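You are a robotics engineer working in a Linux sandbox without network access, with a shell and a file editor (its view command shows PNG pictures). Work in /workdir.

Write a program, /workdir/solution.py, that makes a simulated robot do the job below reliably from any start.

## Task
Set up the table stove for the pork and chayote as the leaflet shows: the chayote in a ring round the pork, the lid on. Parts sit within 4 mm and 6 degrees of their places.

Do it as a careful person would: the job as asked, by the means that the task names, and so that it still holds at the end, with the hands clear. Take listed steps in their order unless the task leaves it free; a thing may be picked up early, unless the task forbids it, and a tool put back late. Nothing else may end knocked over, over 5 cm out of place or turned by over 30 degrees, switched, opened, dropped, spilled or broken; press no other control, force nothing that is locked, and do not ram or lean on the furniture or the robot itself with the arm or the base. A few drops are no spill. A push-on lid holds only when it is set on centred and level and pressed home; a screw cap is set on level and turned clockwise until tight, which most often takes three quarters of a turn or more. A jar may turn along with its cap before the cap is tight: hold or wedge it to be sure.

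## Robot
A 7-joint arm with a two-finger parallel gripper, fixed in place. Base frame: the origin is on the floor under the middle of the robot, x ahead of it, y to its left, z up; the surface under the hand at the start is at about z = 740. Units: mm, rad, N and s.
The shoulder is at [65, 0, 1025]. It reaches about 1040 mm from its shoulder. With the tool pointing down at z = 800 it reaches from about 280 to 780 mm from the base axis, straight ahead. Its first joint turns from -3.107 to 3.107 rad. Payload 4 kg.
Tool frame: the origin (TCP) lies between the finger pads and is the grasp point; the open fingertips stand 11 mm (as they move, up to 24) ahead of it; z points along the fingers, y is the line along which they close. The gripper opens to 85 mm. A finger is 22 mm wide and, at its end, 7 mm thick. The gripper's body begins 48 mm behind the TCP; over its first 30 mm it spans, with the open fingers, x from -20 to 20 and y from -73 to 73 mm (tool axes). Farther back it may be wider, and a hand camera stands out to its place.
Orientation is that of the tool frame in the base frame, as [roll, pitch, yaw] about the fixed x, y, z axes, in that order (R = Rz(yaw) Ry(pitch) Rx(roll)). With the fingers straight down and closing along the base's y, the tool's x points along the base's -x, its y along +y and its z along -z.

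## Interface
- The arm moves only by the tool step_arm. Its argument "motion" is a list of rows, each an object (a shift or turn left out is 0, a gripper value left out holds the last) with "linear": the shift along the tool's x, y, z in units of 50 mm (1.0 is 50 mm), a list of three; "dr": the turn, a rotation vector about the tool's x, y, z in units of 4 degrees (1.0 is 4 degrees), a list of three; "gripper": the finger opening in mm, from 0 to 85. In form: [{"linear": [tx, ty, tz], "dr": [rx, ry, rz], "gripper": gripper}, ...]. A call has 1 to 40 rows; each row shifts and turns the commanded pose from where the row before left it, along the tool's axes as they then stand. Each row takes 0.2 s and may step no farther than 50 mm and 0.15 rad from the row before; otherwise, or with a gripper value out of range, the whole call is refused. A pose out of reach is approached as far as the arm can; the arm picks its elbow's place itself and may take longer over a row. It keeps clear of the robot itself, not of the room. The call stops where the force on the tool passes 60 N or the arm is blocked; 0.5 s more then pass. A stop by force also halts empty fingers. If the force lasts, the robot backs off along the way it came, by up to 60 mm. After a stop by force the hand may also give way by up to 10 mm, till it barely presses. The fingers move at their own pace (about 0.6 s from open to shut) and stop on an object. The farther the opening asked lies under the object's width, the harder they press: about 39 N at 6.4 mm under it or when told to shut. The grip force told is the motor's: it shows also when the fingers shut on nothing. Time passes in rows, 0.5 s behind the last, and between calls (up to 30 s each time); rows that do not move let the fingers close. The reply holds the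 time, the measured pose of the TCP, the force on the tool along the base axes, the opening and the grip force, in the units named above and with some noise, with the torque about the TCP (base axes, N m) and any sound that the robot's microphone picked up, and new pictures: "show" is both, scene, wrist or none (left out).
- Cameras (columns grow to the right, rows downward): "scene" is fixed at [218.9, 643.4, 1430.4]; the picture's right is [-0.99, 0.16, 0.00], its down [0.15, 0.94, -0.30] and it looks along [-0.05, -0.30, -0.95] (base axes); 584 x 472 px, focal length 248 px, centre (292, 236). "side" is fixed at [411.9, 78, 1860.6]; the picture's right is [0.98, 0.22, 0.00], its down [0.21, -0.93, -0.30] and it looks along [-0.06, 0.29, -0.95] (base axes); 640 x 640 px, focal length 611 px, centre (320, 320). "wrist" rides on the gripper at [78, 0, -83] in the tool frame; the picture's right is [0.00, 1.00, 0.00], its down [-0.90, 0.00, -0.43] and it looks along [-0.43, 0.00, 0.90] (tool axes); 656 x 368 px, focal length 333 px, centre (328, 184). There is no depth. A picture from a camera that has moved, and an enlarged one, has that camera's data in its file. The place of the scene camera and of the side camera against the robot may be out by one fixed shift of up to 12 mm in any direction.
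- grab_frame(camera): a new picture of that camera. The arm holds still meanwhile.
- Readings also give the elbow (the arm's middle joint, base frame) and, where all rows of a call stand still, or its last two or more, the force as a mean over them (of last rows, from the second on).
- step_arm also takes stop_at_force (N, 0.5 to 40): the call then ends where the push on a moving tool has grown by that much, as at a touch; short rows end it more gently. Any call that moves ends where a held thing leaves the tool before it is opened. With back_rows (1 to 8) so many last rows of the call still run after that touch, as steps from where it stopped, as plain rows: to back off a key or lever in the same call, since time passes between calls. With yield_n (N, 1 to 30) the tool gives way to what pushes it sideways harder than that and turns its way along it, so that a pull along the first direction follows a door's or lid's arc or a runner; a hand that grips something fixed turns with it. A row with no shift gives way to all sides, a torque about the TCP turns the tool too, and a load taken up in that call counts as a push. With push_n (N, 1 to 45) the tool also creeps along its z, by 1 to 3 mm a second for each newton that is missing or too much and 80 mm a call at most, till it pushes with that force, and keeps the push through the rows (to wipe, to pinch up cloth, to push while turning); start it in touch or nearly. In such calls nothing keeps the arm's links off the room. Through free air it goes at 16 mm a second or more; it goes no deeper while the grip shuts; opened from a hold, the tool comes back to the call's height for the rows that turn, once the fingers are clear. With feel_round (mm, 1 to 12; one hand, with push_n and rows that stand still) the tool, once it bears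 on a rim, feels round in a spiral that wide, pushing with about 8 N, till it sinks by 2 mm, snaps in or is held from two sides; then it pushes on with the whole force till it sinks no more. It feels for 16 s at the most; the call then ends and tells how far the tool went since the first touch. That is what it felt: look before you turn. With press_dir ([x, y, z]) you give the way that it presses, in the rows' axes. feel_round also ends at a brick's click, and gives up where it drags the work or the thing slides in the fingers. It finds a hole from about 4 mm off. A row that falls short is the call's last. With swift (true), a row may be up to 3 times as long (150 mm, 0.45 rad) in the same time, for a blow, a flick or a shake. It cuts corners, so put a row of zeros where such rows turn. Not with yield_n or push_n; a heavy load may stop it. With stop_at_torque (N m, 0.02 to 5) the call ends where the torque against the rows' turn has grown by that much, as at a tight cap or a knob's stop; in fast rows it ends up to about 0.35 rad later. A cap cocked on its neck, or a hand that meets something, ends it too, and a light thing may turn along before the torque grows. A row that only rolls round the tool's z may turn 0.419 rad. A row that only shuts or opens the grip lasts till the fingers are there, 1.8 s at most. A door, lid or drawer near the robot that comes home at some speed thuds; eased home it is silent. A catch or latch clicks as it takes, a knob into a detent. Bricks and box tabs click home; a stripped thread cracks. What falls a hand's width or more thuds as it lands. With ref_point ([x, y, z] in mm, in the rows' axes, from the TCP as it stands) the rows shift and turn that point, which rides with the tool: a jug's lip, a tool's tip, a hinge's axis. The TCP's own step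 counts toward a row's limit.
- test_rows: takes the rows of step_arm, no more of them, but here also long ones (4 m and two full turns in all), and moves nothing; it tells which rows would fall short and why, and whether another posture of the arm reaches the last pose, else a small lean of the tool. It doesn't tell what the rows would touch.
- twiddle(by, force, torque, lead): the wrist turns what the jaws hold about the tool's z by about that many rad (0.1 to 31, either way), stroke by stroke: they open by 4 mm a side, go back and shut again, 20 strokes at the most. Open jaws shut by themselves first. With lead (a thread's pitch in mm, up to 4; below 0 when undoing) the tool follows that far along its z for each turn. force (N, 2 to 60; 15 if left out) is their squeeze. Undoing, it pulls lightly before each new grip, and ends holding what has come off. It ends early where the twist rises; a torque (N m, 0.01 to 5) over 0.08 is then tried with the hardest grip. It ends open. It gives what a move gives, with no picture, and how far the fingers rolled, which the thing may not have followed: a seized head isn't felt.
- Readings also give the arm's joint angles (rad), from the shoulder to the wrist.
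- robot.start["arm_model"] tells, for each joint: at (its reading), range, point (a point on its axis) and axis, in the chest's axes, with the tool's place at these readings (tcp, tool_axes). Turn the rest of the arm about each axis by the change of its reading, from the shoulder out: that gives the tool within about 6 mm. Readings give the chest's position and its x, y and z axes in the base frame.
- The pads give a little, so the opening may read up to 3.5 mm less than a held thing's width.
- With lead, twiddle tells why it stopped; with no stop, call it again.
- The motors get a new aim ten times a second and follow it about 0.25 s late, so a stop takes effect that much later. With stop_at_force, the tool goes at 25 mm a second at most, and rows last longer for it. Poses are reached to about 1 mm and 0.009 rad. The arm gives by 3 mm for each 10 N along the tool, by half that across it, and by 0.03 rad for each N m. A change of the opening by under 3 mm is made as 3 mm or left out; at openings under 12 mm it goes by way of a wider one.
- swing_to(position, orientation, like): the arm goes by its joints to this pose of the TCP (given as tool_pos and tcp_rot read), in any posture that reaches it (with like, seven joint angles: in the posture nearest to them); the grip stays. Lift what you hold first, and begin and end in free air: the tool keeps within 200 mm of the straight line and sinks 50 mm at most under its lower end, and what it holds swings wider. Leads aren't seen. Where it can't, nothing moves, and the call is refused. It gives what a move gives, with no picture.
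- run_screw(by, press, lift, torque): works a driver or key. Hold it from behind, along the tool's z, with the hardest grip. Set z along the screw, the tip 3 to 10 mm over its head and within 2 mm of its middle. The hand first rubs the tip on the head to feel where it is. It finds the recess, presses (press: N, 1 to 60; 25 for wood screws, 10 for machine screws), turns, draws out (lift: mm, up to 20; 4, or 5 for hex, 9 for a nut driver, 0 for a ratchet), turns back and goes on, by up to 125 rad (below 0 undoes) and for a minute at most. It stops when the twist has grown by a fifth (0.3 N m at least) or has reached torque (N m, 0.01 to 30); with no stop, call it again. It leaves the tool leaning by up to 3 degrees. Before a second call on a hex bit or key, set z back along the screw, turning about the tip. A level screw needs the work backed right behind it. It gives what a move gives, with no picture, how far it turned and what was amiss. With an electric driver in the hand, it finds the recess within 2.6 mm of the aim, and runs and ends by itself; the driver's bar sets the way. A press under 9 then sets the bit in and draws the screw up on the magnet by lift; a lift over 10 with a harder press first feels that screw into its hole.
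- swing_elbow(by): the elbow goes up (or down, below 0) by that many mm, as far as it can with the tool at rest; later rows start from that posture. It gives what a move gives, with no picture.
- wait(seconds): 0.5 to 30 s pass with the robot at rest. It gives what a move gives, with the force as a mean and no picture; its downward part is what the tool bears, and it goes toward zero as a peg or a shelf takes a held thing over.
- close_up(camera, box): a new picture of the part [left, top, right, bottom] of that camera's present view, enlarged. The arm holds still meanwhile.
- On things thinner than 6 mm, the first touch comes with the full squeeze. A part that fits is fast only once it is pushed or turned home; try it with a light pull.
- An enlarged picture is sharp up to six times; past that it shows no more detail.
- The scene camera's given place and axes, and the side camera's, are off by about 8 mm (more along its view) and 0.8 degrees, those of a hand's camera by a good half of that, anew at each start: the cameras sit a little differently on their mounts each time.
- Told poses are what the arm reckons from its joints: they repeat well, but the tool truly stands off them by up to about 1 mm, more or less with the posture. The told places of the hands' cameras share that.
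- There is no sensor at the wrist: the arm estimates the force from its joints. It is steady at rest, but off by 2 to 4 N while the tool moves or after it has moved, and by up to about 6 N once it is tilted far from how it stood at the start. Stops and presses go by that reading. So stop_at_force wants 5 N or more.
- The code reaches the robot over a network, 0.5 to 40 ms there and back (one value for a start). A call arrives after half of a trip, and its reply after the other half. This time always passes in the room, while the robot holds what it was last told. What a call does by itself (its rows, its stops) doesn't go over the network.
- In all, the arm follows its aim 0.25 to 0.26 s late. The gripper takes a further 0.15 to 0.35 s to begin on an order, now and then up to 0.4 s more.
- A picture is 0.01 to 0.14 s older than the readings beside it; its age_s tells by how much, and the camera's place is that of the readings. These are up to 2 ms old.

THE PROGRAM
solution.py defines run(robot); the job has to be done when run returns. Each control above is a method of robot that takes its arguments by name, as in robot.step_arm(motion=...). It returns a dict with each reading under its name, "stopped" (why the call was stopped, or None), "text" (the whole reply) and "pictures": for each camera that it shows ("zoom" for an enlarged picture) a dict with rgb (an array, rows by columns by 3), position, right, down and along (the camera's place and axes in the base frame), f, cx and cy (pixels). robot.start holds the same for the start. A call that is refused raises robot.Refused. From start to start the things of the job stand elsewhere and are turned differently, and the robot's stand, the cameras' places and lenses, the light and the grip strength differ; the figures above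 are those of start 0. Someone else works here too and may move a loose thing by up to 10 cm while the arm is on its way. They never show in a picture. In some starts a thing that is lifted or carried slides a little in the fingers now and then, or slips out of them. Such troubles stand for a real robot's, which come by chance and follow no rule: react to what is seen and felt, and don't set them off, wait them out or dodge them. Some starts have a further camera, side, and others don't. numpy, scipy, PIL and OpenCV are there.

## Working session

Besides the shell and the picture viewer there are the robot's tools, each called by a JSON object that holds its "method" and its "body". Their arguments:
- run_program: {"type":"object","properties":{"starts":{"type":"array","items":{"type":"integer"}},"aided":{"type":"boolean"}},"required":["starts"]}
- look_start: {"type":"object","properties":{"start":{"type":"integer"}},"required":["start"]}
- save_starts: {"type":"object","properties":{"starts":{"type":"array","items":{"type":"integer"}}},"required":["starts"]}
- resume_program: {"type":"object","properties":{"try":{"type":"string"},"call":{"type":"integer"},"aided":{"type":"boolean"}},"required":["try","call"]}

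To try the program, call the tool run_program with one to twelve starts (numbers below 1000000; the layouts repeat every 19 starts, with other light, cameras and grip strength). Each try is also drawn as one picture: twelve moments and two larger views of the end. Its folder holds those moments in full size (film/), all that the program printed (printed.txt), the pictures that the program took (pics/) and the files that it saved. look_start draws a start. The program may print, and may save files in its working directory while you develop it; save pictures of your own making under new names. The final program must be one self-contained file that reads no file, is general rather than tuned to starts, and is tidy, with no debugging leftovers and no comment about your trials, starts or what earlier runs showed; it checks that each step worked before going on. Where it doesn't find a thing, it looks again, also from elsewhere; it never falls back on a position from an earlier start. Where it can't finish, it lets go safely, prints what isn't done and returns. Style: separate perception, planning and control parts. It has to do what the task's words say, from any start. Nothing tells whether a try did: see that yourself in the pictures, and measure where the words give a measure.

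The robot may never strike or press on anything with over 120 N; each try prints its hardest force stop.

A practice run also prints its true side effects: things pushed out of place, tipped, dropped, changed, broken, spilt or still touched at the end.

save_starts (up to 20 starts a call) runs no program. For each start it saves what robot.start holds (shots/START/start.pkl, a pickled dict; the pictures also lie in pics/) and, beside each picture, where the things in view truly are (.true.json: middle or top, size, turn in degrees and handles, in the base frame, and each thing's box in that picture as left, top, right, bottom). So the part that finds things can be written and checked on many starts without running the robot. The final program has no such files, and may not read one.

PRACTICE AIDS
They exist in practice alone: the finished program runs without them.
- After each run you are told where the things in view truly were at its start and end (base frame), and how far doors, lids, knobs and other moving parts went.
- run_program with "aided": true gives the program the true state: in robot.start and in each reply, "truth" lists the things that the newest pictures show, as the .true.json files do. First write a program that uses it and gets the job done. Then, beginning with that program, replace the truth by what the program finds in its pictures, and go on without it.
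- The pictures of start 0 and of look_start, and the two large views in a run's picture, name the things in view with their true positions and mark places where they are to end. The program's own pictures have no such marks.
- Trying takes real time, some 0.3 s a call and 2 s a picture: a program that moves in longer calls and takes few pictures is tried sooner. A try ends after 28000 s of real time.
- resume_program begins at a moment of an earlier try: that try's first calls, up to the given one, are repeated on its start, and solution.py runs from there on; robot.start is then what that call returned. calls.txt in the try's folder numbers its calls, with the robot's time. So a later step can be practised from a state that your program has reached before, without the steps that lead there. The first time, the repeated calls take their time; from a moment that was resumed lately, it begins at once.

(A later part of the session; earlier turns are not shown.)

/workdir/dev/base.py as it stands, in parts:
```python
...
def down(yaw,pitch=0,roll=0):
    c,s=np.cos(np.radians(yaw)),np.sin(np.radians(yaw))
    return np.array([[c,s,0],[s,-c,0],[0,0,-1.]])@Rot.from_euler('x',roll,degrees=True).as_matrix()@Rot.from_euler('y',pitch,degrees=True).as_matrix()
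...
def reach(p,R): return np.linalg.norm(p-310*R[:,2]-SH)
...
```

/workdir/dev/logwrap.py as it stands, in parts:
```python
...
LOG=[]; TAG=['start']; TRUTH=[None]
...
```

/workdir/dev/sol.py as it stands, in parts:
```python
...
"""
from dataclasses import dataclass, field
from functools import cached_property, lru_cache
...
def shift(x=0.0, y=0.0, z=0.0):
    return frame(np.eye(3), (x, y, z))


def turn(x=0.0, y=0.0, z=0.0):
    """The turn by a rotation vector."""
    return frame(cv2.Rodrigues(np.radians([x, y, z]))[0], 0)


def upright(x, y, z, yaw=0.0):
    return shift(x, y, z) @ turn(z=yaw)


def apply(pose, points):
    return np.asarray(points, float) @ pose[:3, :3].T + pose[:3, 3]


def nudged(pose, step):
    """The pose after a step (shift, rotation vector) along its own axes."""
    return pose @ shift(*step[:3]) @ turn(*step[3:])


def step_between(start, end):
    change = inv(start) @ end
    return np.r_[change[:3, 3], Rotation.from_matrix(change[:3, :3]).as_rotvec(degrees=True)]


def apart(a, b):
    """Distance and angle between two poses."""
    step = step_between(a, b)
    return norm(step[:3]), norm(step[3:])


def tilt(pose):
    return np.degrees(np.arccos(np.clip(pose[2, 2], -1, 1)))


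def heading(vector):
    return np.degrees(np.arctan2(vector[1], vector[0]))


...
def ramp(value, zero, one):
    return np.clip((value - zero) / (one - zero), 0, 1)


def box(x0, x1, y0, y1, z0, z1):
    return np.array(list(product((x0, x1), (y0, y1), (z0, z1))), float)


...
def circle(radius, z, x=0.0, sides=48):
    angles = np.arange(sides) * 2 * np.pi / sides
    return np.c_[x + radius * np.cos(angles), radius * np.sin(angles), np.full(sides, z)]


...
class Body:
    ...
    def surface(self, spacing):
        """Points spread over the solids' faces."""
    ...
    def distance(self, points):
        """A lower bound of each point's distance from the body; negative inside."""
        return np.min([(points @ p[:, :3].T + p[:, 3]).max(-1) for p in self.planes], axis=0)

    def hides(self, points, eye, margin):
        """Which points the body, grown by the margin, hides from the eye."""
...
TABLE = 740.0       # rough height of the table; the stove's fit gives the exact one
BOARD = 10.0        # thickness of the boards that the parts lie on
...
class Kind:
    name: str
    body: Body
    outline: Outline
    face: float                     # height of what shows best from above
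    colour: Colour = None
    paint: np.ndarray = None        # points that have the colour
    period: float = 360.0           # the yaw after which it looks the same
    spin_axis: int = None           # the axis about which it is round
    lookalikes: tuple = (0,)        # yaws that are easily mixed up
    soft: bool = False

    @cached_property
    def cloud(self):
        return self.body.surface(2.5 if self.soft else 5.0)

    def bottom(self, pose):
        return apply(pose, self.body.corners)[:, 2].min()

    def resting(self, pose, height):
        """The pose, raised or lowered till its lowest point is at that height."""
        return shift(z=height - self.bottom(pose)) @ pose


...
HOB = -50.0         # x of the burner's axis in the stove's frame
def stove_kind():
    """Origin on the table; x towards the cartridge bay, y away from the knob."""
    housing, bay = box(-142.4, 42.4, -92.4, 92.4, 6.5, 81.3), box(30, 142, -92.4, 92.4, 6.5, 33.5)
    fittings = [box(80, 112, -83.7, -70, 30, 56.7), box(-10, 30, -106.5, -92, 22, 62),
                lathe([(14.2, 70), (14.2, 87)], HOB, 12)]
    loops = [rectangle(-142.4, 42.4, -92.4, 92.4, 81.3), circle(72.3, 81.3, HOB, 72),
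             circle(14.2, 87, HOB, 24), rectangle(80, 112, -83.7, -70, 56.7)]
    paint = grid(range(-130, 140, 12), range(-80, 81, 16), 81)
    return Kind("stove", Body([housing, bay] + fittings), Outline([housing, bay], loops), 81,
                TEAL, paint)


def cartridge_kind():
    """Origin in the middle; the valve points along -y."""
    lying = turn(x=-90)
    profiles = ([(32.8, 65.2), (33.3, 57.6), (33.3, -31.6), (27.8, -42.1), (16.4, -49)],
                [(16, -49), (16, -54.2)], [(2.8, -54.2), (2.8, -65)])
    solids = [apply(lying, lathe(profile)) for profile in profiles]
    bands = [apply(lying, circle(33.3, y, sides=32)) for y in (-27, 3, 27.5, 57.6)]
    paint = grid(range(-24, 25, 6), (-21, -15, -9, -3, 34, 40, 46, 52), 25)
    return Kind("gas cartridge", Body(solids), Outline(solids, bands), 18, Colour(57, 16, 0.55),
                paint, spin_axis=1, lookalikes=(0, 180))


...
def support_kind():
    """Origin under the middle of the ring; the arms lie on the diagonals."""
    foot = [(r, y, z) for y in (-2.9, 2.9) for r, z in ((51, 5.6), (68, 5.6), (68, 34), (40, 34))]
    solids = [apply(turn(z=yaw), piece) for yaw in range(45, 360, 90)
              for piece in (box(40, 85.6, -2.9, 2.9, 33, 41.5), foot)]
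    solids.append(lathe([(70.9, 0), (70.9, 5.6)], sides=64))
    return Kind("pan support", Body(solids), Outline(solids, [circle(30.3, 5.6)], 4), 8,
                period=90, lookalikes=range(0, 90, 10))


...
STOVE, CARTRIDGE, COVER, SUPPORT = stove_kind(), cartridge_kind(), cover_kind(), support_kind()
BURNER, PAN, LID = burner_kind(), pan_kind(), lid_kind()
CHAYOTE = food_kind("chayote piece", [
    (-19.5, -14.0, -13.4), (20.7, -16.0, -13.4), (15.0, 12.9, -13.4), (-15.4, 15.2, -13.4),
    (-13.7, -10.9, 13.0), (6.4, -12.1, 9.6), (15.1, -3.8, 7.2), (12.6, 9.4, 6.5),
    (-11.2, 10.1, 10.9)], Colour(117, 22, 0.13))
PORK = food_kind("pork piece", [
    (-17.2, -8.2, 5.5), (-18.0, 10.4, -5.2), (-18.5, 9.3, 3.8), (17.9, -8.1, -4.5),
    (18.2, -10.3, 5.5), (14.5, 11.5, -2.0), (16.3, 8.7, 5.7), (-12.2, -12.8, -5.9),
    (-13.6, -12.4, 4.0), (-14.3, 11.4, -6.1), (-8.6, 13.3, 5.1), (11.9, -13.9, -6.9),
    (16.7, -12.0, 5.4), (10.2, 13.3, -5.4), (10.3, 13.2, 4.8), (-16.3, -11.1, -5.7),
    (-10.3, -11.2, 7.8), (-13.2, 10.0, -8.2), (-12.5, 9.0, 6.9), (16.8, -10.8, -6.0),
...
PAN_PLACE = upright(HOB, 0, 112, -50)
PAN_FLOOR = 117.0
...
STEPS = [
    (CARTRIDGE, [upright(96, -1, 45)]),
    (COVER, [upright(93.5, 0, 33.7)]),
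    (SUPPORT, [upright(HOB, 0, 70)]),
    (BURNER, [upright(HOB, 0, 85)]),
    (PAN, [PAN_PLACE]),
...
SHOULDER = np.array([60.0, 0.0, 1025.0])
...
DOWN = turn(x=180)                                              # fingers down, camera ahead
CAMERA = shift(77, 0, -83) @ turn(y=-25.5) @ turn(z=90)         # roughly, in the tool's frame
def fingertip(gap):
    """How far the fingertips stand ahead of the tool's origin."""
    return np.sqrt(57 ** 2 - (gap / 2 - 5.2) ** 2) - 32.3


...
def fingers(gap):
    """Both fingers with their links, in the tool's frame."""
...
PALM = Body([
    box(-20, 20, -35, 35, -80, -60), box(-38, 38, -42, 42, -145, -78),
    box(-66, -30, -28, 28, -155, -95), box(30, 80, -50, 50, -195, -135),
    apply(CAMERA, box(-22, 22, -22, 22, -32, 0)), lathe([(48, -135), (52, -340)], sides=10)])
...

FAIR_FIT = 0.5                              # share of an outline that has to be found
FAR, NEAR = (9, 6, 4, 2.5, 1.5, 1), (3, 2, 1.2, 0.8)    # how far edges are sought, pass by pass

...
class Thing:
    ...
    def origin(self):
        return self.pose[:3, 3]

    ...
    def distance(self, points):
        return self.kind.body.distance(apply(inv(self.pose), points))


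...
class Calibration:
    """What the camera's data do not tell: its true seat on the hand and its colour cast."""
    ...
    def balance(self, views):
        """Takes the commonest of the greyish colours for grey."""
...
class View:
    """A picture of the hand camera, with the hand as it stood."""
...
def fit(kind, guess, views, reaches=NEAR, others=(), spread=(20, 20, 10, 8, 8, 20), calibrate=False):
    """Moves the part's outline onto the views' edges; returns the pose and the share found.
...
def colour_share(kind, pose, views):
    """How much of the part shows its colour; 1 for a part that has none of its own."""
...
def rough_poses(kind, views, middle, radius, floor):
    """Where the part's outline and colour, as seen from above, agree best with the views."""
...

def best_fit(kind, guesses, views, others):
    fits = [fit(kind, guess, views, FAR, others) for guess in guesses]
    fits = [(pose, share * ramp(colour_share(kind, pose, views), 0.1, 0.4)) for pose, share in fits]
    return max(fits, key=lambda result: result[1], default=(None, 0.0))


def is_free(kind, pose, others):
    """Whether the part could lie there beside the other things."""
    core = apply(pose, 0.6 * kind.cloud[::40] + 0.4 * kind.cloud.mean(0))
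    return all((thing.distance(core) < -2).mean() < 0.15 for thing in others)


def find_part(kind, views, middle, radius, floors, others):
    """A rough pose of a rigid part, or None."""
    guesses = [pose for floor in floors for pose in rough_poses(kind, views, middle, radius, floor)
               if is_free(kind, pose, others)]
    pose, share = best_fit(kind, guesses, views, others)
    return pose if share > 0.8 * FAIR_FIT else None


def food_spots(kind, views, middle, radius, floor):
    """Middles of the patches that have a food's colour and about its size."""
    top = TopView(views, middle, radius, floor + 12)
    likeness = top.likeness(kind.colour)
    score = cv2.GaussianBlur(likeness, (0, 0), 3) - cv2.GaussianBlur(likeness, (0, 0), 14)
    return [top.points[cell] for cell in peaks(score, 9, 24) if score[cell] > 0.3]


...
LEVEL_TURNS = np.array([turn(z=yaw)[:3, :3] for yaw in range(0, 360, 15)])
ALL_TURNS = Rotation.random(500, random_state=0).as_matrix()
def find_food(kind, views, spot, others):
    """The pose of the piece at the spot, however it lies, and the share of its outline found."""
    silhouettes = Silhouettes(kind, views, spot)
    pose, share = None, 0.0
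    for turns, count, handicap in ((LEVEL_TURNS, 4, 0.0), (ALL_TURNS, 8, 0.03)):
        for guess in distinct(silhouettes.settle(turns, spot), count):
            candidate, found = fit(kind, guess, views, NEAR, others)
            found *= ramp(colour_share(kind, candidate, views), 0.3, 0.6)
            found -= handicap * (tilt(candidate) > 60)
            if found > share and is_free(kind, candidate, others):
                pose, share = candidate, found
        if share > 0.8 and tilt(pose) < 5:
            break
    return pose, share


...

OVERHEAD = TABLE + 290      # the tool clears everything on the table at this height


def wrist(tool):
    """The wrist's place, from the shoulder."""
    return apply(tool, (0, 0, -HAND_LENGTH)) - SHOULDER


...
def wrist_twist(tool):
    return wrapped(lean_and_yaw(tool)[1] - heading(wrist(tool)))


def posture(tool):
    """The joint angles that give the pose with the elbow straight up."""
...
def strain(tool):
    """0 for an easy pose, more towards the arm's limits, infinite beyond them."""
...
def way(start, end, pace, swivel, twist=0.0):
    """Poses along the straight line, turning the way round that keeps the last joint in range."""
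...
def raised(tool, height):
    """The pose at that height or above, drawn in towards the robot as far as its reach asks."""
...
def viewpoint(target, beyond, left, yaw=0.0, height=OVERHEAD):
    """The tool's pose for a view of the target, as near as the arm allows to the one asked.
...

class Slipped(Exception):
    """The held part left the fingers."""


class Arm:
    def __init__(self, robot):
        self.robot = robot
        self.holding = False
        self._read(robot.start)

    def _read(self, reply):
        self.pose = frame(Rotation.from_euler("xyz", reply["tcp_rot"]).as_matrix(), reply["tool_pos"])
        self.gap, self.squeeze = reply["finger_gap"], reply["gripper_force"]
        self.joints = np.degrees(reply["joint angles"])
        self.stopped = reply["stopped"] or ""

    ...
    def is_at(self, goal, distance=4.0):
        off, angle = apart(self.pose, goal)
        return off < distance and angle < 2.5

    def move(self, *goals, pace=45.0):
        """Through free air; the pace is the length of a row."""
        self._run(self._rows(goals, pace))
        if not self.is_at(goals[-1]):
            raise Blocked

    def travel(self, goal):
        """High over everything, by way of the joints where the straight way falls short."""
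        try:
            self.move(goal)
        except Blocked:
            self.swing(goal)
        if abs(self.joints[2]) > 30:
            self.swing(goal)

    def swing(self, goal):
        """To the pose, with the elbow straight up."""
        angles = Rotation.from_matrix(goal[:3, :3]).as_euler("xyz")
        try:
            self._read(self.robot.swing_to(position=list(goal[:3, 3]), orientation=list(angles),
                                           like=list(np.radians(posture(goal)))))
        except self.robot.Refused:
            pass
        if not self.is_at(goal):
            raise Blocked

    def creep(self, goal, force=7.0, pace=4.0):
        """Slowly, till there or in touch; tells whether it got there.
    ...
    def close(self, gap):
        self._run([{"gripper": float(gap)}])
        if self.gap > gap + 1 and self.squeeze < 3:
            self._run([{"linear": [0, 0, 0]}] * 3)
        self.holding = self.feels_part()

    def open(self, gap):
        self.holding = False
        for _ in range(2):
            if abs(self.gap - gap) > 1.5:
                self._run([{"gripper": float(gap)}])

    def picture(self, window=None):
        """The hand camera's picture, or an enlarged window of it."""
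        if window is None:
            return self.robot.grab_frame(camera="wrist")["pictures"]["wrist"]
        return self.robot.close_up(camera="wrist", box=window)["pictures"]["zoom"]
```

View /tmp/a.png

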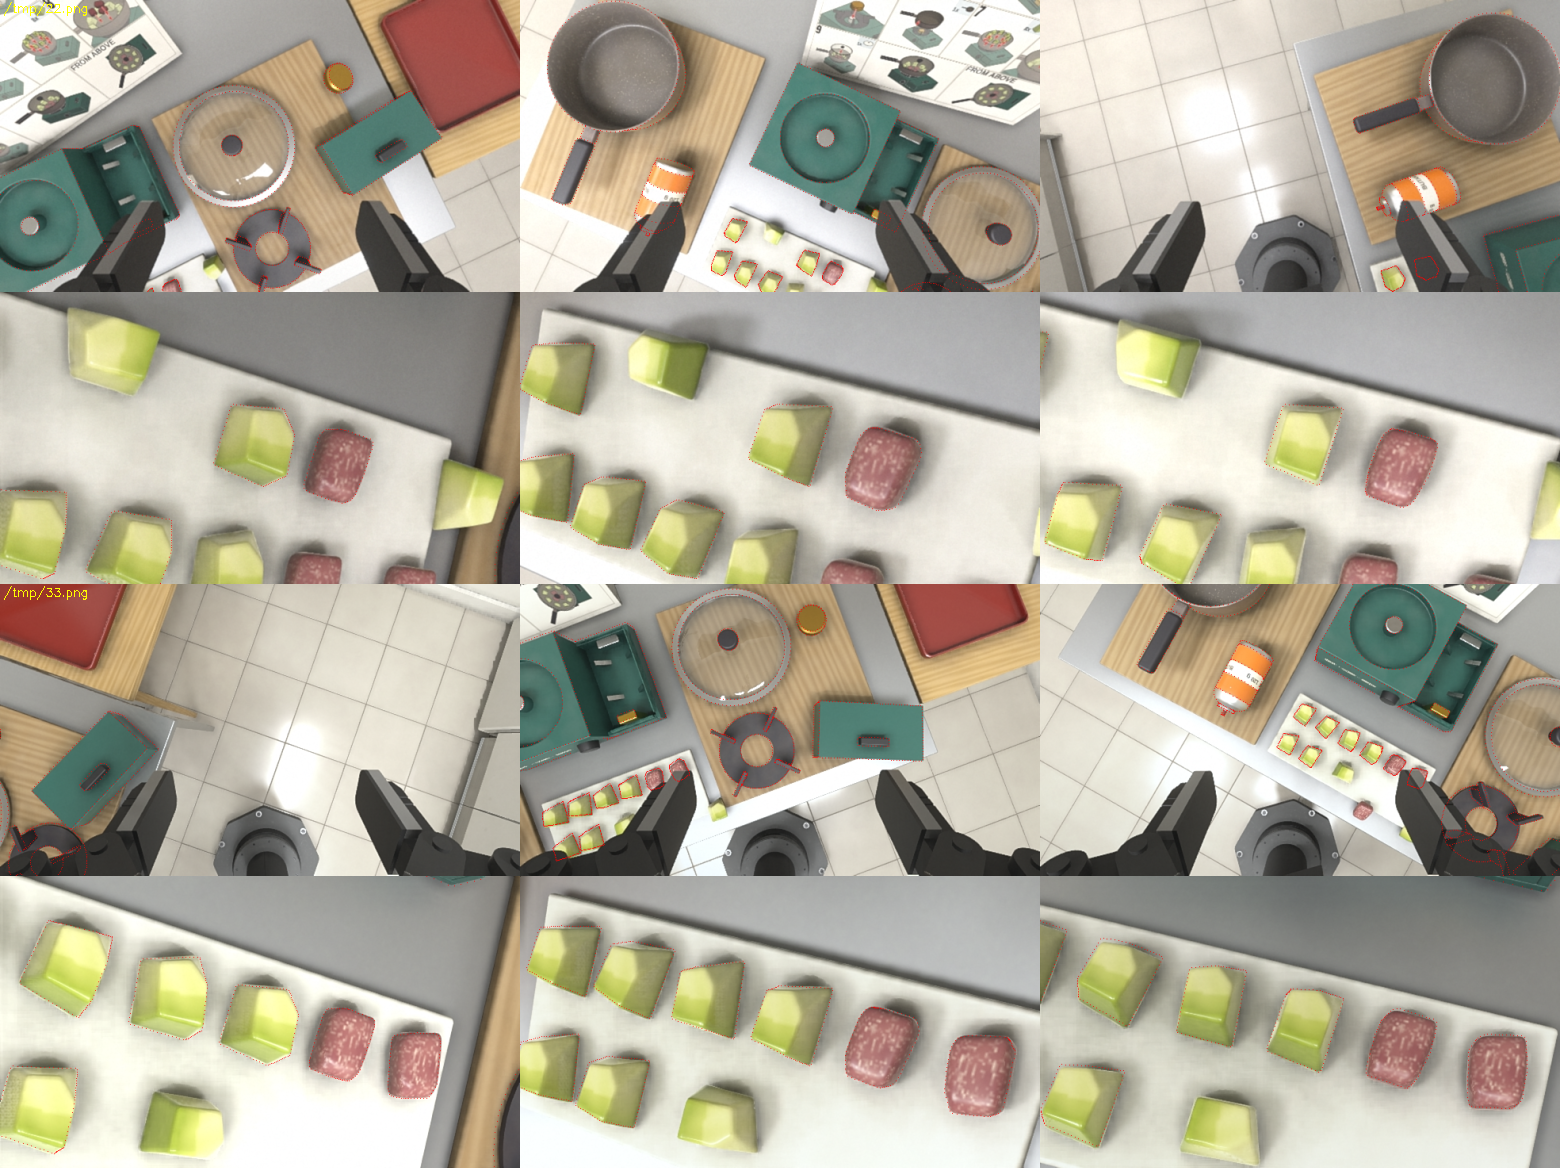

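```bash
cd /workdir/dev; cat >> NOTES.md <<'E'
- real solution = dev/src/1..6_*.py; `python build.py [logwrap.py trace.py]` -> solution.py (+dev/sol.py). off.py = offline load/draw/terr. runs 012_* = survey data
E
python - <<'E'
s=open('src/2_models.py').read()
s=s.replace("6.5, 81.3), box(30, 142, -92.4, 92.4, 6.5, 33.5)","5.3, 80.1), box(30, 142, -92.4, 92.4, 5.3, 32.5)").replace("81.3","80.1").replace("56.7","55.5").replace("circle(14.2, 87,","circle(14.2, 86,")
s=s.replace("""    lookalikes: tuple = (0,)        # yaws that are easily mixed up
""","""    lookalikes: list = ()           # turns after which it looks nearly the same
    fair_fit: float = 0.5           # share of its outline that close views have to show
""")
s=s.replace("""81,
                TEAL, paint)""","""80,
                TEAL, paint, lookalikes=[upright(HOB, 0, 0, a) @ shift(-HOB) for a in (90, 180, 270)])""")
s=s.replace("lookalikes=(0, 180)","lookalikes=[turn(z=180)]").replace("lookalikes=range(0, 90, 10))","lookalikes=[turn(z=a) for a in range(10, 90, 10)], fair_fit=0.38)")
open('src/2_models.py','w').write(s)

s=open('src/3_perception.py').read()
s=s.replace("FAIR_FIT = 0.5                              # share of an outline that has to be found\n","").replace("0.8 * FAIR_FIT","0.75 * kind.fair_fit")
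i,j=s.index("def best_fit"),s.index("def is_free")
s=s[:i]+'''def best_fit(kind, guesses, views, others):
    best, best_rank = (None, 0.0), 0.0
    for guess in guesses:
        pose, share = fit(kind, guess, views, FAR, others)
        coloured = colour_share(kind, pose, views)
        if coloured > 0.25 and share * (1 + coloured) > best_rank:
            best, best_rank = (pose, share), share * (1 + coloured)
    return best


def levelled(kind, pose, share, views, others):
    """The fit of the part lying level, if that explains the views about as well."""
    if tilt(pose) < 14:
        guess = upright(*pose[:3, 3], heading(pose[:, 0]))
        level, level_share = fit(kind, guess, views, NEAR, others, (20, 20, 10, 0.01, 0.01, 20))
        if level_share > share - (0.07 if kind.soft else 0.02):
            return level, max(share, level_share)
    return pose, share


'''+s[j:]
s=s.replace("""            found *= ramp(colour_share""","""            candidate, found = levelled(kind, candidate, found, views, others)
            found *= ramp(colour_share""")
s=s.replace("for turns, count, handicap in ((LEVEL_TURNS, 4, 0.0), (ALL_TURNS, 8, 0.03)):","for turns, count in ((LEVEL_TURNS, 4), (ALL_TURNS, 8)):").replace("found -= handicap * (tilt(candidate) > 60)","found -= 0.06 * tilt(candidate) / 180").replace("if share > 0.8 and","if share > 0.78 and")
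open('src/3_perception.py','w').write(s)

s=open('src/5_control.py').read()
s=s.replace('''self.joints = np.degrees(reply["joint angles"])''','''self.joints, self.elbow = np.degrees(reply["joint angles"]), np.array(reply["elbow"])''')
s=s.replace('''        if abs(self.joints[2]) > 30:
''','''        elbow_aside = apply(turn(z=-heading(wrist(goal))), self.elbow - SHOULDER)[1]
        if abs(elbow_aside) > 150 or abs(self.joints[2]) > 70:
''')
s+='''class Eyes:
    """Moves the hand camera about and keeps the scene up to date."""
    CLOSE_VIEWS = ((0, 28), (-30, 0), (0, -28))
    WIDE_VIEWS = ((5, 16), (-22, 0), (5, -16))
    TURNED_VIEWS = ((-25, 10, 150), (0, 22, 90), (12, 0, 0), (-25, 0, 0), (0, -22, -90), (-25, -10, -150))

    def __init__(self, arm, scene):
        self.arm, self.scene, self.calibration = arm, scene, Calibration()

    def snap(self, target=None, radius=None):
        """A view from where the hand is, enlarged round the target if there is one."""
        window = None
        if radius is not None:
            whole = self.arm.robot.start["pictures"]["wrist"]
            size = np.array(np.shape(whole["rgb"])[1::-1])
            local = apply(inv(self.arm.pose @ CAMERA), target)
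            half = size / 2 * np.clip(2 * radius * whole["f"] / local[2] / size[1], 1 / 6, 1)
            middle = np.clip(local[:2] / local[2] * whole["f"] + size / 2, half, size - half)
            window = [int(edge) for edge in (*middle - half, *middle + half)]
        return View(self.arm.picture(window), self.arm.pose, self.arm.gap, self.calibration)

    def views(self, target, slants, radius=None, height=OVERHEAD):
        poses = [viewpoint(target, *slant, height=height) for slant in slants]
        poses = [pose for pose in poses if pose is not None]
        if poses and apart(self.arm.pose, poses[-1]) < apart(self.arm.pose, poses[0]):
            poses.reverse()
        views = []
        for pose in poses:
            try:
                self.arm.travel(pose)
            except Blocked:
                continue
            views.append(self.snap(target, radius))
        return views

    def close_views(self, target, radius, others):
        """Three views, each from nearer the robot or from steeper above where something hides it."""
        def hidden(slant):
            tool = viewpoint(target, *slant)
            if tool is None:
                return np.inf
            eye, spots = (tool @ CAMERA)[:3, 3], target + circle(18, 0, sides=8)
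            return sum(t.kind.body.hides(apply(inv(t.pose), spots), apply(inv(t.pose), eye), 0).sum()
                       for t in others if not t.kind.soft)

        slants = [min(((beyond, left), (beyond - 15, left), (beyond - 25, left / 2), (beyond + 15, left),
                       (beyond + 15, left / 2), (beyond + 20, 0)), key=hidden)
                  for beyond, left in self.CLOSE_VIEWS]
        return self.views(target, slants, radius, max(OVERHEAD, target[2] + 1.6 * radius))

    def sweep(self, offset=0.0):
        """Views of all that the arm can reach."""
        places = [(620, a) for a in range(-50, 101, 25)] + [(370, a) for a in range(85, -56, -35)]
        views = []
        for radius, angle in places:
            target = apply(upright(*SHOULDER[:2], TABLE, angle + offset), (radius, 0, 0))
            views += self.views(target, [(-10 if radius > 500 else 5, 0)], height=TABLE + 400)
        return views

    def survey(self):
        """Finds the stove, calibrates the camera on it, and finds the parts round it."""
        for offset in (0, 12):
            views = self.sweep(offset)
            self.calibration.balance(views)
            if self._calibrate(find_part(STOVE, views, SHOULDER, 900, [TABLE], [])):
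                break
        else:
            raise Unfinished("the stove was not found")
        for kind in (PAN, COVER, LID, SUPPORT, CARTRIDGE, BURNER, CHAYOTE, PORK):
            self._discover(kind, views, self.scene.stove.origin, 750, [self.scene.table + BOARD])
            if self.scene.lacks(kind):
                self.search(kind)

    def _calibrate(self, pose):
        if pose is None:
            return False
        views, share = self.views(apply(pose, (-20, 0, 70)), self.TURNED_VIEWS), 0.0
        for _ in range(2):
            pose, _ = best_fit(STOVE, [pose] + [pose @ t for t in STOVE.lookalikes], views, [])
            if pose is None:
                return False
            level = upright(*pose[:2, 3], TABLE, heading(pose[:, 0]))
            pose, share = fit(STOVE, level, views, FAR + NEAR, [], (20, 20, 3, 0.01, 0.01, 20), True)
        if share > STOVE.fair_fit:
            self.scene.things.append(Thing(STOVE, pose, placed=True))
        return share > STOVE.fair_fit

    def _discover(self, kind, views, middle, radius, floors):
        """Adds the missing parts of a kind that wide views show."""
        if not kind.soft:
            pose = find_part(kind, views, middle, radius, floors, self.scene.things)
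            if pose is not None:
                self.scene.things.append(Thing(kind, pose))
            return
        tried = []
        for floor in floors:
            for spot in food_spots(kind, views, middle, radius, floor):
                known = tried + [piece.origin for piece in self.scene.all(kind)]
                if (self.scene.lacks(kind) and self.scene.could_lie_at(spot)
                        and all(norm(spot[:2] - other[:2]) > 22 for other in known)):
                    tried.append(spot)
                    self.inspect_food(spot)

    def search(self, kind, near=None):
        """Looks for missing parts: where one was last, then everywhere."""
        floors = self.scene.table + np.array([BOARD, 80, 117] + [165] * (kind is LID))
        if near is not None:
            target = np.r_[near[:2], self.scene.table + 40]
            views = self.views(target, self.WIDE_VIEWS, height=TABLE + (320 if kind.soft else 400))
            self._discover(kind, views, target, 330, floors)
        if self.scene.lacks(kind):
            self._discover(kind, self.sweep(12), self.scene.stove.origin, 750, floors)

    def inspect(self, thing):
        """Measures a part closely; forgets it, and returns False, if it is not there."""
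        if thing.kind.soft:
            self.inspect_food(thing.origin)
            return thing in self.scene.things
        kind, others, corners = thing.kind, self.scene.others(thing), thing.corners
        middle = (corners.min(0) + corners.max(0)) / 2
        radius = max(norm(corners - middle, axis=1).max() + 20, 100 * thing.placed)
        views = self.close_views(middle, radius, others)
        pose, share = best_fit(kind, [thing.pose] + [thing.pose @ t for t in kind.lookalikes], views, others)
        if pose is not None:
            pose, share = levelled(kind, *fit(kind, pose, views, NEAR, others), views, others)
        if share < kind.fair_fit:
            self.scene.things.remove(thing)
            return False
        thing.pose = pose
        return True

    def inspect_food(self, middle, radius=60):
        """Measures all food round a point, afresh where a piece has moved."""
        scene = self.scene
        views = self.close_views(middle, radius + 20, scene.things)
        for piece in scene.all(CHAYOTE, PORK):
            if norm(piece.origin[:2] - middle[:2]) < radius:
                kind, others = piece.kind, scene.others(piece)
                pose, share = levelled(kind, *fit(kind, piece.pose, views, NEAR, others), views, others)
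                if share < 0.72:
                    pose, share = max((pose, share), find_food(kind, views, piece.origin, others),
                                      key=lambda result: result[1])
                if share < kind.fair_fit or colour_share(kind, pose, views) < 0.4:
                    scene.things.remove(piece)
                piece.pose = pose
        for kind in (CHAYOTE, PORK):
            for spot in food_spots(kind, views, middle, 2 * radius, middle[2] - 12):
                if (scene.lacks(kind) and norm(spot[:2] - middle[:2]) < radius
                        and all(piece.distance(spot) > 4 for piece in scene.all(kind))):
                    pose, share = find_food(kind, views, spot, scene.things)
                    if share > kind.fair_fit:
                        scene.things.append(Thing(kind, pose))

    def inspect_stove(self):
        """Measures the stove again, and moves what is on it along."""
        stove, aboard = self.scene.stove, [thing for thing in self.scene.things if thing.placed]
        views = self.views(stove.origin + (0, 0, 60), self.WIDE_VIEWS, height=TABLE + 400)
        best, best_share = None, 0.8 * STOVE.fair_fit
        for guess in [stove.pose] + rough_poses(STOVE, views, stove.origin, 300, self.scene.table):
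            moved = guess @ inv(stove.pose)
            load = [Thing(thing.kind, moved @ thing.pose) for thing in aboard if thing is not stove]
            pose, share = fit(STOVE, guess, views, FAR, load, (20, 20, 0.01, 0.01, 0.01, 20))
            if share > best_share and apart(pose, stove.pose)[1] < 45:
                best, best_share = pose @ inv(stove.pose), share
        if best is None:
            raise Unfinished("the stove was not found again")
        for thing in aboard:
            thing.pose = best @ thing.pose

    def glance(self, thing, view):
        """The part's pose by one view from close by, or None if it is not about where expected."""
        pose, share = fit(thing.kind, thing.pose, [view], (5, 3) + NEAR, self.scene.others(thing),
                          (3, 3, 2, 3, 3, 6))
        return pose if share > 0.6 * thing.kind.fair_fit else None


class Hand:
    """Carries out a planned transfer, checking each stage."""

    def __init__(self, arm, eyes, scene):
        self.arm, self.eyes, self.scene = arm, eyes, scene

    def transfer(self, plan):
        """Tells whether the part was set down at the goal; if not, it is back where it lay."""
        thing, source = plan.thing, plan.thing.pose
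        seen = self._pick(plan)
        hold, bias = inv(self.arm.pose) @ source, inv(seen) @ source
        take = self.arm.pose
        self._carry(thing, hold, take, plan.put, plan.retreat, APPROACH)

        thing.pose = self.arm.pose @ hold
        view = self.eyes.snap()
        seen = self.eyes.glance(thing, view)
        if seen is not None:
            hold = inv(self.arm.pose) @ seen @ bias
            put = plan_put(self.scene, thing, hold, plan.grasp, plan.goals, plan.put)
            if put is not None and self._pan_stands(thing, view) and self._set_down(thing, put):
                thing.pose = self.arm.pose @ hold
                self._release(plan.grasp, APPROACH)
                return True

        self._carry(thing, hold, None, take, APPROACH, plan.retreat)
        self.arm.creep(corridor(take, plan.retreat)[0])
        self.arm.creep(take)
        thing.pose = source
        self._release(plan.grasp, plan.retreat)
        return False

    def _pick(self, plan):
        """Grips the part, and returns its pose as the camera saw it between the fingers."""
        arm, thing, grasp = self.arm, plan.thing, plan.grasp
        before = plan.take @ shift(z=-plan.retreat)
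        arm.travel(raised(before, OVERHEAD))
        arm.open(grasp.opening)
        arm.move(before, plan.take @ shift(z=-APPROACH), pace=30)
        self._confirm(thing)
        if not arm.creep(plan.take) and not arm.is_at(plan.take, 1.5):
            thing.failed_grasps.append(grasp)
            raise Blocked
        seen = self._confirm(thing)
        arm.close(grasp.closing)
        if not arm.holding or abs(arm.gap - grasp.width) > 5:
            thing.failed_grasps.append(grasp)
            arm.open(grasp.opening)
            raise Blocked
        return seen

    def _confirm(self, thing):
        view = self.eyes.snap()
        seen = self.eyes.glance(thing, view)
        if seen is None:
            raise Moved
        drift = apply(inv(view.camera) @ seen @ inv(thing.pose), self.arm.pose[:3, 3]) \\
            - apply(inv(view.camera), self.arm.pose[:3, 3])
        if norm(drift * (1, 1, 0.4)) > 3:
            raise Moved
        return seen

    def _carry(self, thing, hold, take, put, way_out, way_in):
        if take is not None:
            self.arm.move(*corridor(take, way_out), pace=12)
        self.arm.move(*carrying_way(self.scene, thing, hold, self.arm.pose, corridor(put, way_in)[-1]),
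                      pace=25)

    def _pan_stands(self, thing, view):
        """Before food or the lid goes down: whether the pan below is still where it was."""
        pans = [pan for pan in self.scene.all(PAN)
                if pan is not thing and norm(pan.origin[:2] - thing.origin[:2]) < 100]
        sightings = [(pan, self.eyes.glance(pan, view)) for pan in pans]
        return all(seen is not None and norm(seen[:2, 3] - pan.origin[:2]) < 6 for pan, seen in sightings)

    def _set_down(self, thing, put):
        """Food goes down to its height; a rigid part till it sits, feeling about if it catches."""
        arm = self.arm
        arm.creep(corridor(put, APPROACH)[0])
        if thing.kind.soft:
            return arm.creep(put) or arm.is_at(put, 3.0)
        for offset in np.vstack([(0, 0, 0), circle(1.5, 0, sides=5), circle(3, 0, sides=8)]):
            spot = shift(*offset) @ put
            if offset.any():
                arm.move(shift(z=4) @ arm.pose, raised(spot, arm.pose[2, 3] + 4), pace=4)
            touched = not arm.creep(shift(z=-7) @ spot, force=8, pace=2.5)
            height = arm.pose[2, 3] - put[2, 3]
            if height < 2.8:
                return touched or height > -4.5
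        return False

    def _release(self, grasp, retreat):
        self.arm.open(grasp.release)
        self.withdraw(retreat)

    def withdraw(self, retreat=APPROACH):
        """Backs out along the fingers, then up."""
        arm = self.arm
        if arm.pose[2, 3] < OVERHEAD - 10:
            with suppress(Blocked):
                arm.move(arm.pose @ shift(z=-retreat), pace=12)
            with suppress(Blocked):
                arm.move(raised(arm.pose, OVERHEAD), pace=35)

    def let_go(self):
        """Lowers what is held till it touches something, opens and backs out."""
        arm = self.arm
        if arm.holding:
            with suppress(Slipped):
                arm.creep(shift(z=TABLE + 25 - arm.pose[2, 3]) @ arm.pose, force=6)
            arm.open(min(85, arm.gap + 10))
        self.withdraw()


'''
s=s.replace('''class Slipped(Exception):
    """The held part left the fingers."""
''','''class Slipped(Exception):
    """The held part left the fingers."""


class Moved(Exception):
    """The part is no longer where it was measured."""


class Unfinished(Exception):
    """The job cannot go on."""
''').replace('''        try:
            self._read(self.robot.swing_to(position=list(goal[:3, 3]), orientation=list(angles),
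                                           like=list(np.radians(posture(goal)))))
        except self.robot.Refused:
            pass
''','''        with suppress(self.robot.Refused):
            self._read(self.robot.swing_to(position=list(goal[:3, 3]), orientation=list(angles),
                                           like=list(np.radians(posture(goal)))))
''')
open('src/5_control.py','w').write(s)
s=open('src/1_geometry.py').read()
s=s.replace("from dataclasses","from contextlib import suppress\nfrom dataclasses")
open('src/1_geometry.py','w').write(s)

s=open('src/4_planning.py').read()
s=s.replace('''at this height
''','''at this height
APPROACH = 55.0             # length of the last, straight stretch to a part
SQUEEZE = 4.3               # how far under its width food is gripped
''',1)
s+='''class Scene:
    """What is known to be on the table."""

    def __init__(self):
        self.things = []
        self.level_spots = []       # where parts lay level before they were taken

    def all(self, *kinds):
        return [thing for thing in self.things if thing.kind in kinds]

    def others(self, thing):
        return [other for other in self.things if other is not thing]

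    def lacks(self, kind):
        return len(self.all(kind)) < len(dict(STEPS)[kind])

    @property
    def stove(self):
        return self.all(STOVE)[0]

    @property
    def table(self):
        return self.stove.origin[2]

    def obstacles(self, thing):
        """Points on all other things, and on a slope behind the stove that shields the leaflet."""
        slope = [(x, 105 + 0.45 * z, min(z, 255)) for x in range(-270, 271, 12) for z in range(0, 520, 12)]
        return np.vstack([apply(self.stove.pose, slope)]
                         + [apply(other.pose, other.kind.cloud) for other in self.others(thing)])

    def could_lie_at(self, spot):
        x, y, z = apply(inv(self.stove.pose), spot)
        borne = z < 40 or any(thing.distance(spot) < 30 for thing in self.things)
        return borne and (y < 150 or abs(x) > 330) and norm(spot[:2] - SHOULDER[:2]) < 900


@dataclass(eq=False)
class Grasp:
    pose: np.ndarray    # the tool in the part's frame
    width: float
    opening: float
    closing: float
    cost: float

    @property
    def release(self):
        return self.width + (5.5 if self.width > 20 else 10)


def rigid_grasps(seats, width, openings, pitches=(0, 6, 12, 18, 25, 33)):
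    """Each seat is a cost and a frame at the fingertips, with y along the closing line."""
    grasps = []
    for (cost, seat), flip, pitch in product(seats, (0, 180), {*pitches, *-np.array(pitches)}):
        corner_dip = 11 * np.sin(np.radians(abs(pitch)))
        pose = seat @ upright(0, 0, corner_dip, flip) @ DOWN @ turn(y=pitch) @ shift(z=-fingertip(width))
        looks_away = pose[:3, 0] @ seat[:3, 3] > 30
        grasps += [Grasp(pose, width, opening, 0, cost + abs(pitch) / 8 + 2 * k + looks_away)
                   for k, opening in enumerate(openings)]
    return grasps


def food_grasps(kind, middle, closings, depths):
    """Grasps from all round; each closing line is a cost, a yaw and a roll."""
    skin, grasps = kind.body.surface(0.8), []
    for (cost, yaw, roll), flip, pitch, (k, depth) in product(
            closings, (0, 180), (-7, 7, *range(-165, 181, 15)), enumerate(depths)):
        tips = upright(*middle, yaw) @ turn(x=roll) @ turn(z=flip) @ DOWN @ turn(y=pitch) @ shift(z=depth)
        x, y, z = apply(inv(tips), skin).T
        between = y[(abs(x) < 11) & (z < 0)]
        width = np.ptp(between)
        pose = tips @ shift(0, between.min() + width / 2, -fingertip(width))
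        closing = width - SQUEEZE - 0.4 * ramp(abs(pitch), 7, 30)
        grasps += [Grasp(pose, width, width + spare, closing, cost + min(abs(pitch), 60) / 8 + k + tight)
                   for spare, tight in ((11, 0), (6, 1.5))]
    return grasps


@lru_cache(maxsize=None)
def grasps_of(kind):
    if kind is CARTRIDGE:
        seats = [(abs(y - 12) / 8 + abs(roll) / 10, shift(y=y) @ turn(y=roll) @ upright(0, 0, -4.5, 90))
                 for y in (12, -2, 28) for roll in (0, -15, 15, -30, 30)]
        return rigid_grasps(seats, 66.6, (85, 75))
    if kind is COVER:
        return rigid_grasps([(0, upright(19, 0, 52.5, 90))], 14, (38,))
    if kind is SUPPORT:
        return rigid_grasps([(0, turn(z=a) @ shift(53, 0, 18)) for a in range(45, 360, 90)], 5.8, (28,))
    if kind is BURNER:
        seats = [(z / 3, upright(0, 0, z, a)) for z in (3, 6) for a in range(0, 180, 20)]
        return rigid_grasps(seats, 55, (72, 63))
    if kind is LID:
        return rigid_grasps([(0, upright(0, 0, 35, a)) for a in range(0, 180, 20)], 35.5, (55,))
    if kind is PAN:
        seats = [(abs(a) / 25, turn(z=a) @ shift(0, -104, 34) @ turn(x=9))
                 for a in range(-165, 181, 15) if abs(a) >= 30]
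        grasps = rigid_grasps(seats, 3.5, (26,))
        for grasp in grasps:
            grasp.cost += 2 * (grasp.pose[1, 0] > 0)        # the camera would miss the handle
        return grasps
    if kind is CHAYOTE:
        return food_grasps(kind, (-1, 0, -2), [(0, -4, -5), (0.2, -4, 0), (5, 92, 0)], (2.5, -1))
    return food_grasps(kind, (0, 0, 0), [(0, 95.5, 0), (3, 0, 0)], (5, 2, -1))


@dataclass
class Plan:
    thing: Thing
    grasp: Grasp
    goals: list
    take: np.ndarray    # the tool at the part
    put: np.ndarray     # the tool at the goal
    retreat: float      # how far the hand comes and goes along its fingers at the part
    cost: float


def corridor(tool, length):
    """How a held part leaves a place: straight up, then back along the fingers."""
    lifted = shift(z=22) @ tool
    return [lifted, raised(lifted @ shift(z=22 - length), 0)]


def crowding(poses, gap, obstacles):
    """0 if the hand has room at all the poses, more where it is tight, infinite if it collides."""
    room = np.inf
    for pose in poses:
        local = apply(inv(pose), obstacles)
        local = local[(abs(local[:, 0]) < 125) & (abs(local[:, 1]) < 90) & (local[:, 2] < 35)]
        room = min(room, fingers(round(gap)).distance(local).min(initial=room),
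                   PALM.distance(local[local[:, 2] < -45]).min(initial=np.inf) - 4)
        if room < 0.3:
            return np.inf
    return 8 * ramp(room, 5, 0) ** 2


def taking_cost(scene, thing, grasp, obstacles):
    """The cost of reaching the part with a grasp, and the length of the straight way in."""
    take = thing.pose @ grasp.pose
    hand = np.vstack([fingers(round(gap)).corners for gap in (grasp.width, grasp.opening)] + [PALM.corners])
    lowest = apply(take, hand)[:, 2].min()
    if lowest < min(thing.kind.bottom(thing.pose), scene.table + BOARD) + 1.5:
        return np.inf, APPROACH
    cost = 6 * ramp(lowest, scene.table + BOARD + 2, scene.table + BOARD - 3)
    cost += sum(8 * ramp(apart(grasp.pose, failed.pose)[1], 50, 0) for failed in thing.failed_grasps)
    for retreat in (APPROACH, 3 * APPROACH):
        way_in = [take @ shift(z=-back) for back in np.linspace(0, retreat, 5)]
        if strain(way_in[-1]) == np.inf:
            break
        above = [raised(way_in[-1], way_in[-1][2, 3] + up) for up in (35, 70, 110)]
        tight = crowding(way_in + corridor(take, retreat) + above, grasp.opening, obstacles)
        if tight < np.inf:
            return cost + tight, retreat
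    return np.inf, APPROACH


def putting_strain(put):
    lean = 180 - tilt(put)
    return np.inf if lean > 58 else max(strain(put), strain(put @ shift(z=-APPROACH))) + lean / 10


def putting_cost(put, grasp, obstacles):
    poses = [put @ shift(z=-back) for back in (0, 12, 30, APPROACH)] + corridor(put, APPROACH)
    return crowding(poses, grasp.release, obstacles)


def nearby(points, pose):
    return points[norm(points[:, :2] - pose[:2, 3], axis=1) < 330]


def plan_transfer(scene, thing, goals):
    """The cheapest way to bring the part to one of the goals, each a cost and a pose; or None."""
    obstacles, options = scene.obstacles(thing), []
    for grasp in grasps_of(thing.kind):
        cost = grasp.cost + putting_strain(thing.pose @ grasp.pose)
        if cost < np.inf:
            options += [(cost + extra + putting_strain(goal @ grasp.pose), grasp, goal) for extra, goal in goals]
    around, takings, best = nearby(obstacles, thing.pose), {}, None
    for cost, grasp, goal in sorted(options, key=lambda option: option[0]):
        limit = best.cost if best else np.inf
        if cost >= limit:
            break
        if grasp not in takings:
            takings[grasp] = taking_cost(scene, thing, grasp, around)
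        cost, put = cost + takings[grasp][0], goal @ grasp.pose
        hand = np.vstack([fingers(round(grasp.width)).corners, PALM.corners])
        if cost < limit and apply(put, hand)[:, 2].min() > thing.kind.bottom(goal) + 1:
            cost += putting_cost(put, grasp, nearby(obstacles, goal))
            if cost < limit:
                best = Plan(thing, grasp, goals, thing.pose @ grasp.pose, put, takings[grasp][1], cost)
    return best


def plan_put(scene, thing, hold, grasp, goals, planned):
    """The tool's pose near the planned one for the part as it really sits in the hand; or None."""
    obstacles, best, least = nearby(scene.obstacles(thing), planned), None, np.inf
    for cost, goal in goals:
        put = goal @ inv(hold)
        angle = apart(put, planned)[1]
        if angle < 30:
            cost += putting_strain(put) + putting_cost(put, grasp, obstacles) + angle / 20
            if cost < least:
                best, least = put, cost
    return best


def carrying_way(scene, thing, hold, start, end):
    """Up, across and down, just high enough for the hand and its load to clear everything."""
    def cells(points):
        return tuple(np.clip(points[:, :2] / 10 + 150, 0, 299).astype(int).T)

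    obstacles, heights = scene.obstacles(thing), np.full((300, 300), scene.table + 2 * BOARD)
    np.maximum.at(heights, cells(obstacles), obstacles[:, 2])
    heights = ndimage.maximum_filter(heights, 5) + 20
    load = np.vstack([apply(hold, thing.kind.cloud[::15]), fingers(85).corners, PALM.corners])
    lowest = max(start[2, 3], end[2, 3])
    for height in np.arange(lowest, max(lowest, OVERHEAD) + 70, 12):
        ends = raised(start, height), raised(end, height)
        swept = np.vstack([apply(pose, load) for pose in way(*ends, 25, 6, wrist_twist(start))])
        if (swept[:, 2] > heights[cells(swept)]).all():
            break
    return [*ends, end]


def equivalent_goals(kind, goal):
    """Ways to set a part down that end at the goal: turned if it is symmetric, leaning if food."""
    if kind.soft:
        foot, floor = shift(z=kind.bottom(np.eye(4))), kind.bottom(goal)
        leans = product((0, -3, -6, -9, -12, 3, 6), (0, -4, 4, -8, 8))
        return [(np.hypot(x, y) / 3, kind.resting(goal @ foot @ turn(x, y) @ inv(foot), floor))
                for x, y in leans]
    if kind.spin_axis == 1:
        return [(0, goal @ turn(y=roll)) for roll in (0, -15, 15, -30, 30)]
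    return [(0, goal @ turn(z=yaw)) for yaw in np.arange(0, 360, max(kind.period, 15))]


def staging_goals(scene, thing):
    """Poses on free, level spots, from which the part is easier to take or lies more upright."""
    kind, others = thing.kind, scene.others(thing)
    extent = norm(kind.body.corners, axis=1).max()

    def merit(spot):
        room = min(other.distance(spot + (0, 0, z)) for other in others for z in (10, 150))
        return min(room - extent, 70) - abs(norm(spot[:2] - SHOULDER[:2]) - 450) / 20 if room > extent + 15 else -np.inf

    spots = [spot for spot in sorted(scene.level_spots, key=merit)[-2:] if merit(spot) > -np.inf]
    rolls = [0] + [sign * roll for roll in (20, 45, 70, 90) for sign in (-1, 1)
                   if kind.soft and roll < tilt(thing.pose) - 30]
    return [(abs(roll) / 4, kind.resting(upright(*spot, yaw) @ turn(x=roll), spot[2] + 1))
            for spot, yaw, roll in product(spots, range(0, 360, 30), rolls)]


def misfit(thing, goal):
    """Distance and angle of a part from its goal, leaving out what its symmetry hides."""
    kind, change = thing.kind, inv(goal) @ thing.pose
    if kind.spin_axis is not None:
        angle = np.degrees(np.arccos(min(1, change[kind.spin_axis, kind.spin_axis])))
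    else:
        angle = min(apart(change, turn(z=yaw))[1] for yaw in np.arange(0, 360, kind.period))
    return norm(change[:3, 3]), angle


'''
open('src/4_planning.py','w').write(s)
E
cat > src/6_job.py <<'E'
# ======================================================================================
# Job
# ======================================================================================

AIM, LIMIT = (2.6, 4.0), (3.8, 5.7)     # distance and angle: worth another go, and still right
PAN_AIM = (2.2, 1.6)                    # the food's places hang on the pan's


class Job:
    def __init__(self, robot):
        self.arm, self.scene = Arm(robot), Scene()
        self.eyes = Eyes(self.arm, self.scene)
        self.hand = Hand(self.arm, self.eyes, self.scene)
        self.to_do = [kind for kind, _ in STEPS]

    def run(self):
        ahead = apply(upright(*SHOULDER[:2], TABLE, heading(wrist(self.arm.pose))), (600, 0, 0))
        with suppress(Blocked):
            self.arm.swing(viewpoint(ahead, 0, 0, height=TABLE + 380))
        self.eyes.survey()
        for kind, places in STEPS:
            if kind is PAN:
                self._clear_food_from_hob()
            self._fill(kind, places)
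            self.to_do.remove(kind)

    def _goal(self, kind, place):
        """A place in the base frame; in the pan, halfway between the pan's and the stove's."""
        base = self.scene.stove.pose
        if kind.soft or kind is LID:
            pan = base @ PAN_PLACE
            base = nudged(pan, step_between(pan, self.scene.all(PAN)[0].pose) * (0.5, 0.5, 0, 0, 0, 0.5))
            base = base @ inv(PAN_PLACE)
        return base @ place

    def _occupant(self, kind, place, limits):
        for thing in self.scene.all(kind):
            if np.all(np.less(misfit(thing, self._goal(kind, place)), limits)):
                return thing
        return None

    def _fill(self, kind, places):
        """Works on a step of the leaflet till each of its places is measured to be right."""
        aim, goes = PAN_AIM if kind is PAN else AIM, [0] * len(places)
        for rounds_left in reversed(range(10 + 3 * len(places))):
            occupants = [self._occupant(kind, place, aim if n < 3 and rounds_left else LIMIT)
                         for place, n in zip(places, goes)]
            if all(occupants):
                return
            if rounds_left:
                k = occupants.index(None)
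                nearly = self._occupant(kind, places[k], LIMIT)
                free = [nearly] if nearly else [t for t in self.scene.all(kind) if t not in occupants]
                if not free:
                    self.eyes.search(kind)
                    if all(thing in occupants for thing in self.scene.all(kind)):
                        raise Unfinished(f"a {kind.name} was not found")
                elif self._bring(free, self._goal(kind, places[k]), not nearly) or nearly:
                    goes[k] += 1
        raise Unfinished(f"a {kind.name} would not go into its place")

    def _bring(self, things, goal, may_stage):
        """Moves the handiest of the parts to the goal, or else to where it is handier."""
        goals = equivalent_goals(things[0].kind, goal)
        thing = self._handiest(things, goals)
        if not self._inspect(thing):
            return False
        plan = plan_transfer(self.scene, thing, goals)
        if plan:
            return self._execute(plan, True)
        if may_stage:
            self._stage(thing)
        return False

    def _handiest(self, things, goals):
        hob = apply(self.scene.stove.pose, (HOB, 0, PAN_FLOOR))
        things = [thing for thing in things if norm(thing.origin - hob) < 105] or things
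        best, least = things[0], np.inf
        for thing in sorted(things, key=lambda t: tilt(t.pose) // 5) if len(things) > 1 else ():
            plan = plan_transfer(self.scene, thing, goals)
            if plan and plan.cost < least:
                best, least = thing, plan.cost
            if least < 6:
                break
        return best

    def _stage(self, thing):
        """Sets the part, or food that is in its way, down on a free spot."""
        neighbours = [piece for piece in self.scene.all(CHAYOTE, PORK)
                      if piece is not thing and thing.distance(piece.origin) < 45]
        for mover in [thing] + sorted(neighbours, key=lambda piece: thing.distance(piece.origin)):
            plan = plan_transfer(self.scene, mover, staging_goals(self.scene, mover))
            if plan:
                self._execute(plan, False)
                return

    def _clear_food_from_hob(self):
        """Moves food aside that the hand could not reach once the pan is on."""
        pan = Thing(PAN, self.scene.stove.pose @ PAN_PLACE)
        later = Scene()
        for piece in self.scene.all(CHAYOTE, PORK):
            later.things = [thing for thing in self.scene.things if thing.kind is not PAN] + [pan]
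            later.level_spots = self.scene.level_spots
            goals = equivalent_goals(piece.kind, later.stove.pose @ dict(STEPS)[piece.kind][0])
            if (piece in later.things and pan.distance(piece.origin + (0, 0, 140)) < 70
                    and not plan_transfer(later, piece, goals) and self._inspect(piece)):
                plan = plan_transfer(self.scene, piece, staging_goals(later, piece))
                if plan:
                    self._execute(plan, False)

    def _inspect(self, thing):
        """Measures a part; if it is gone, looks for it and returns False."""
        last_seen = thing.origin
        if self.eyes.inspect(thing):
            return True
        if self.scene.lacks(thing.kind):
            self.eyes.search(thing.kind, last_seen)
        return False

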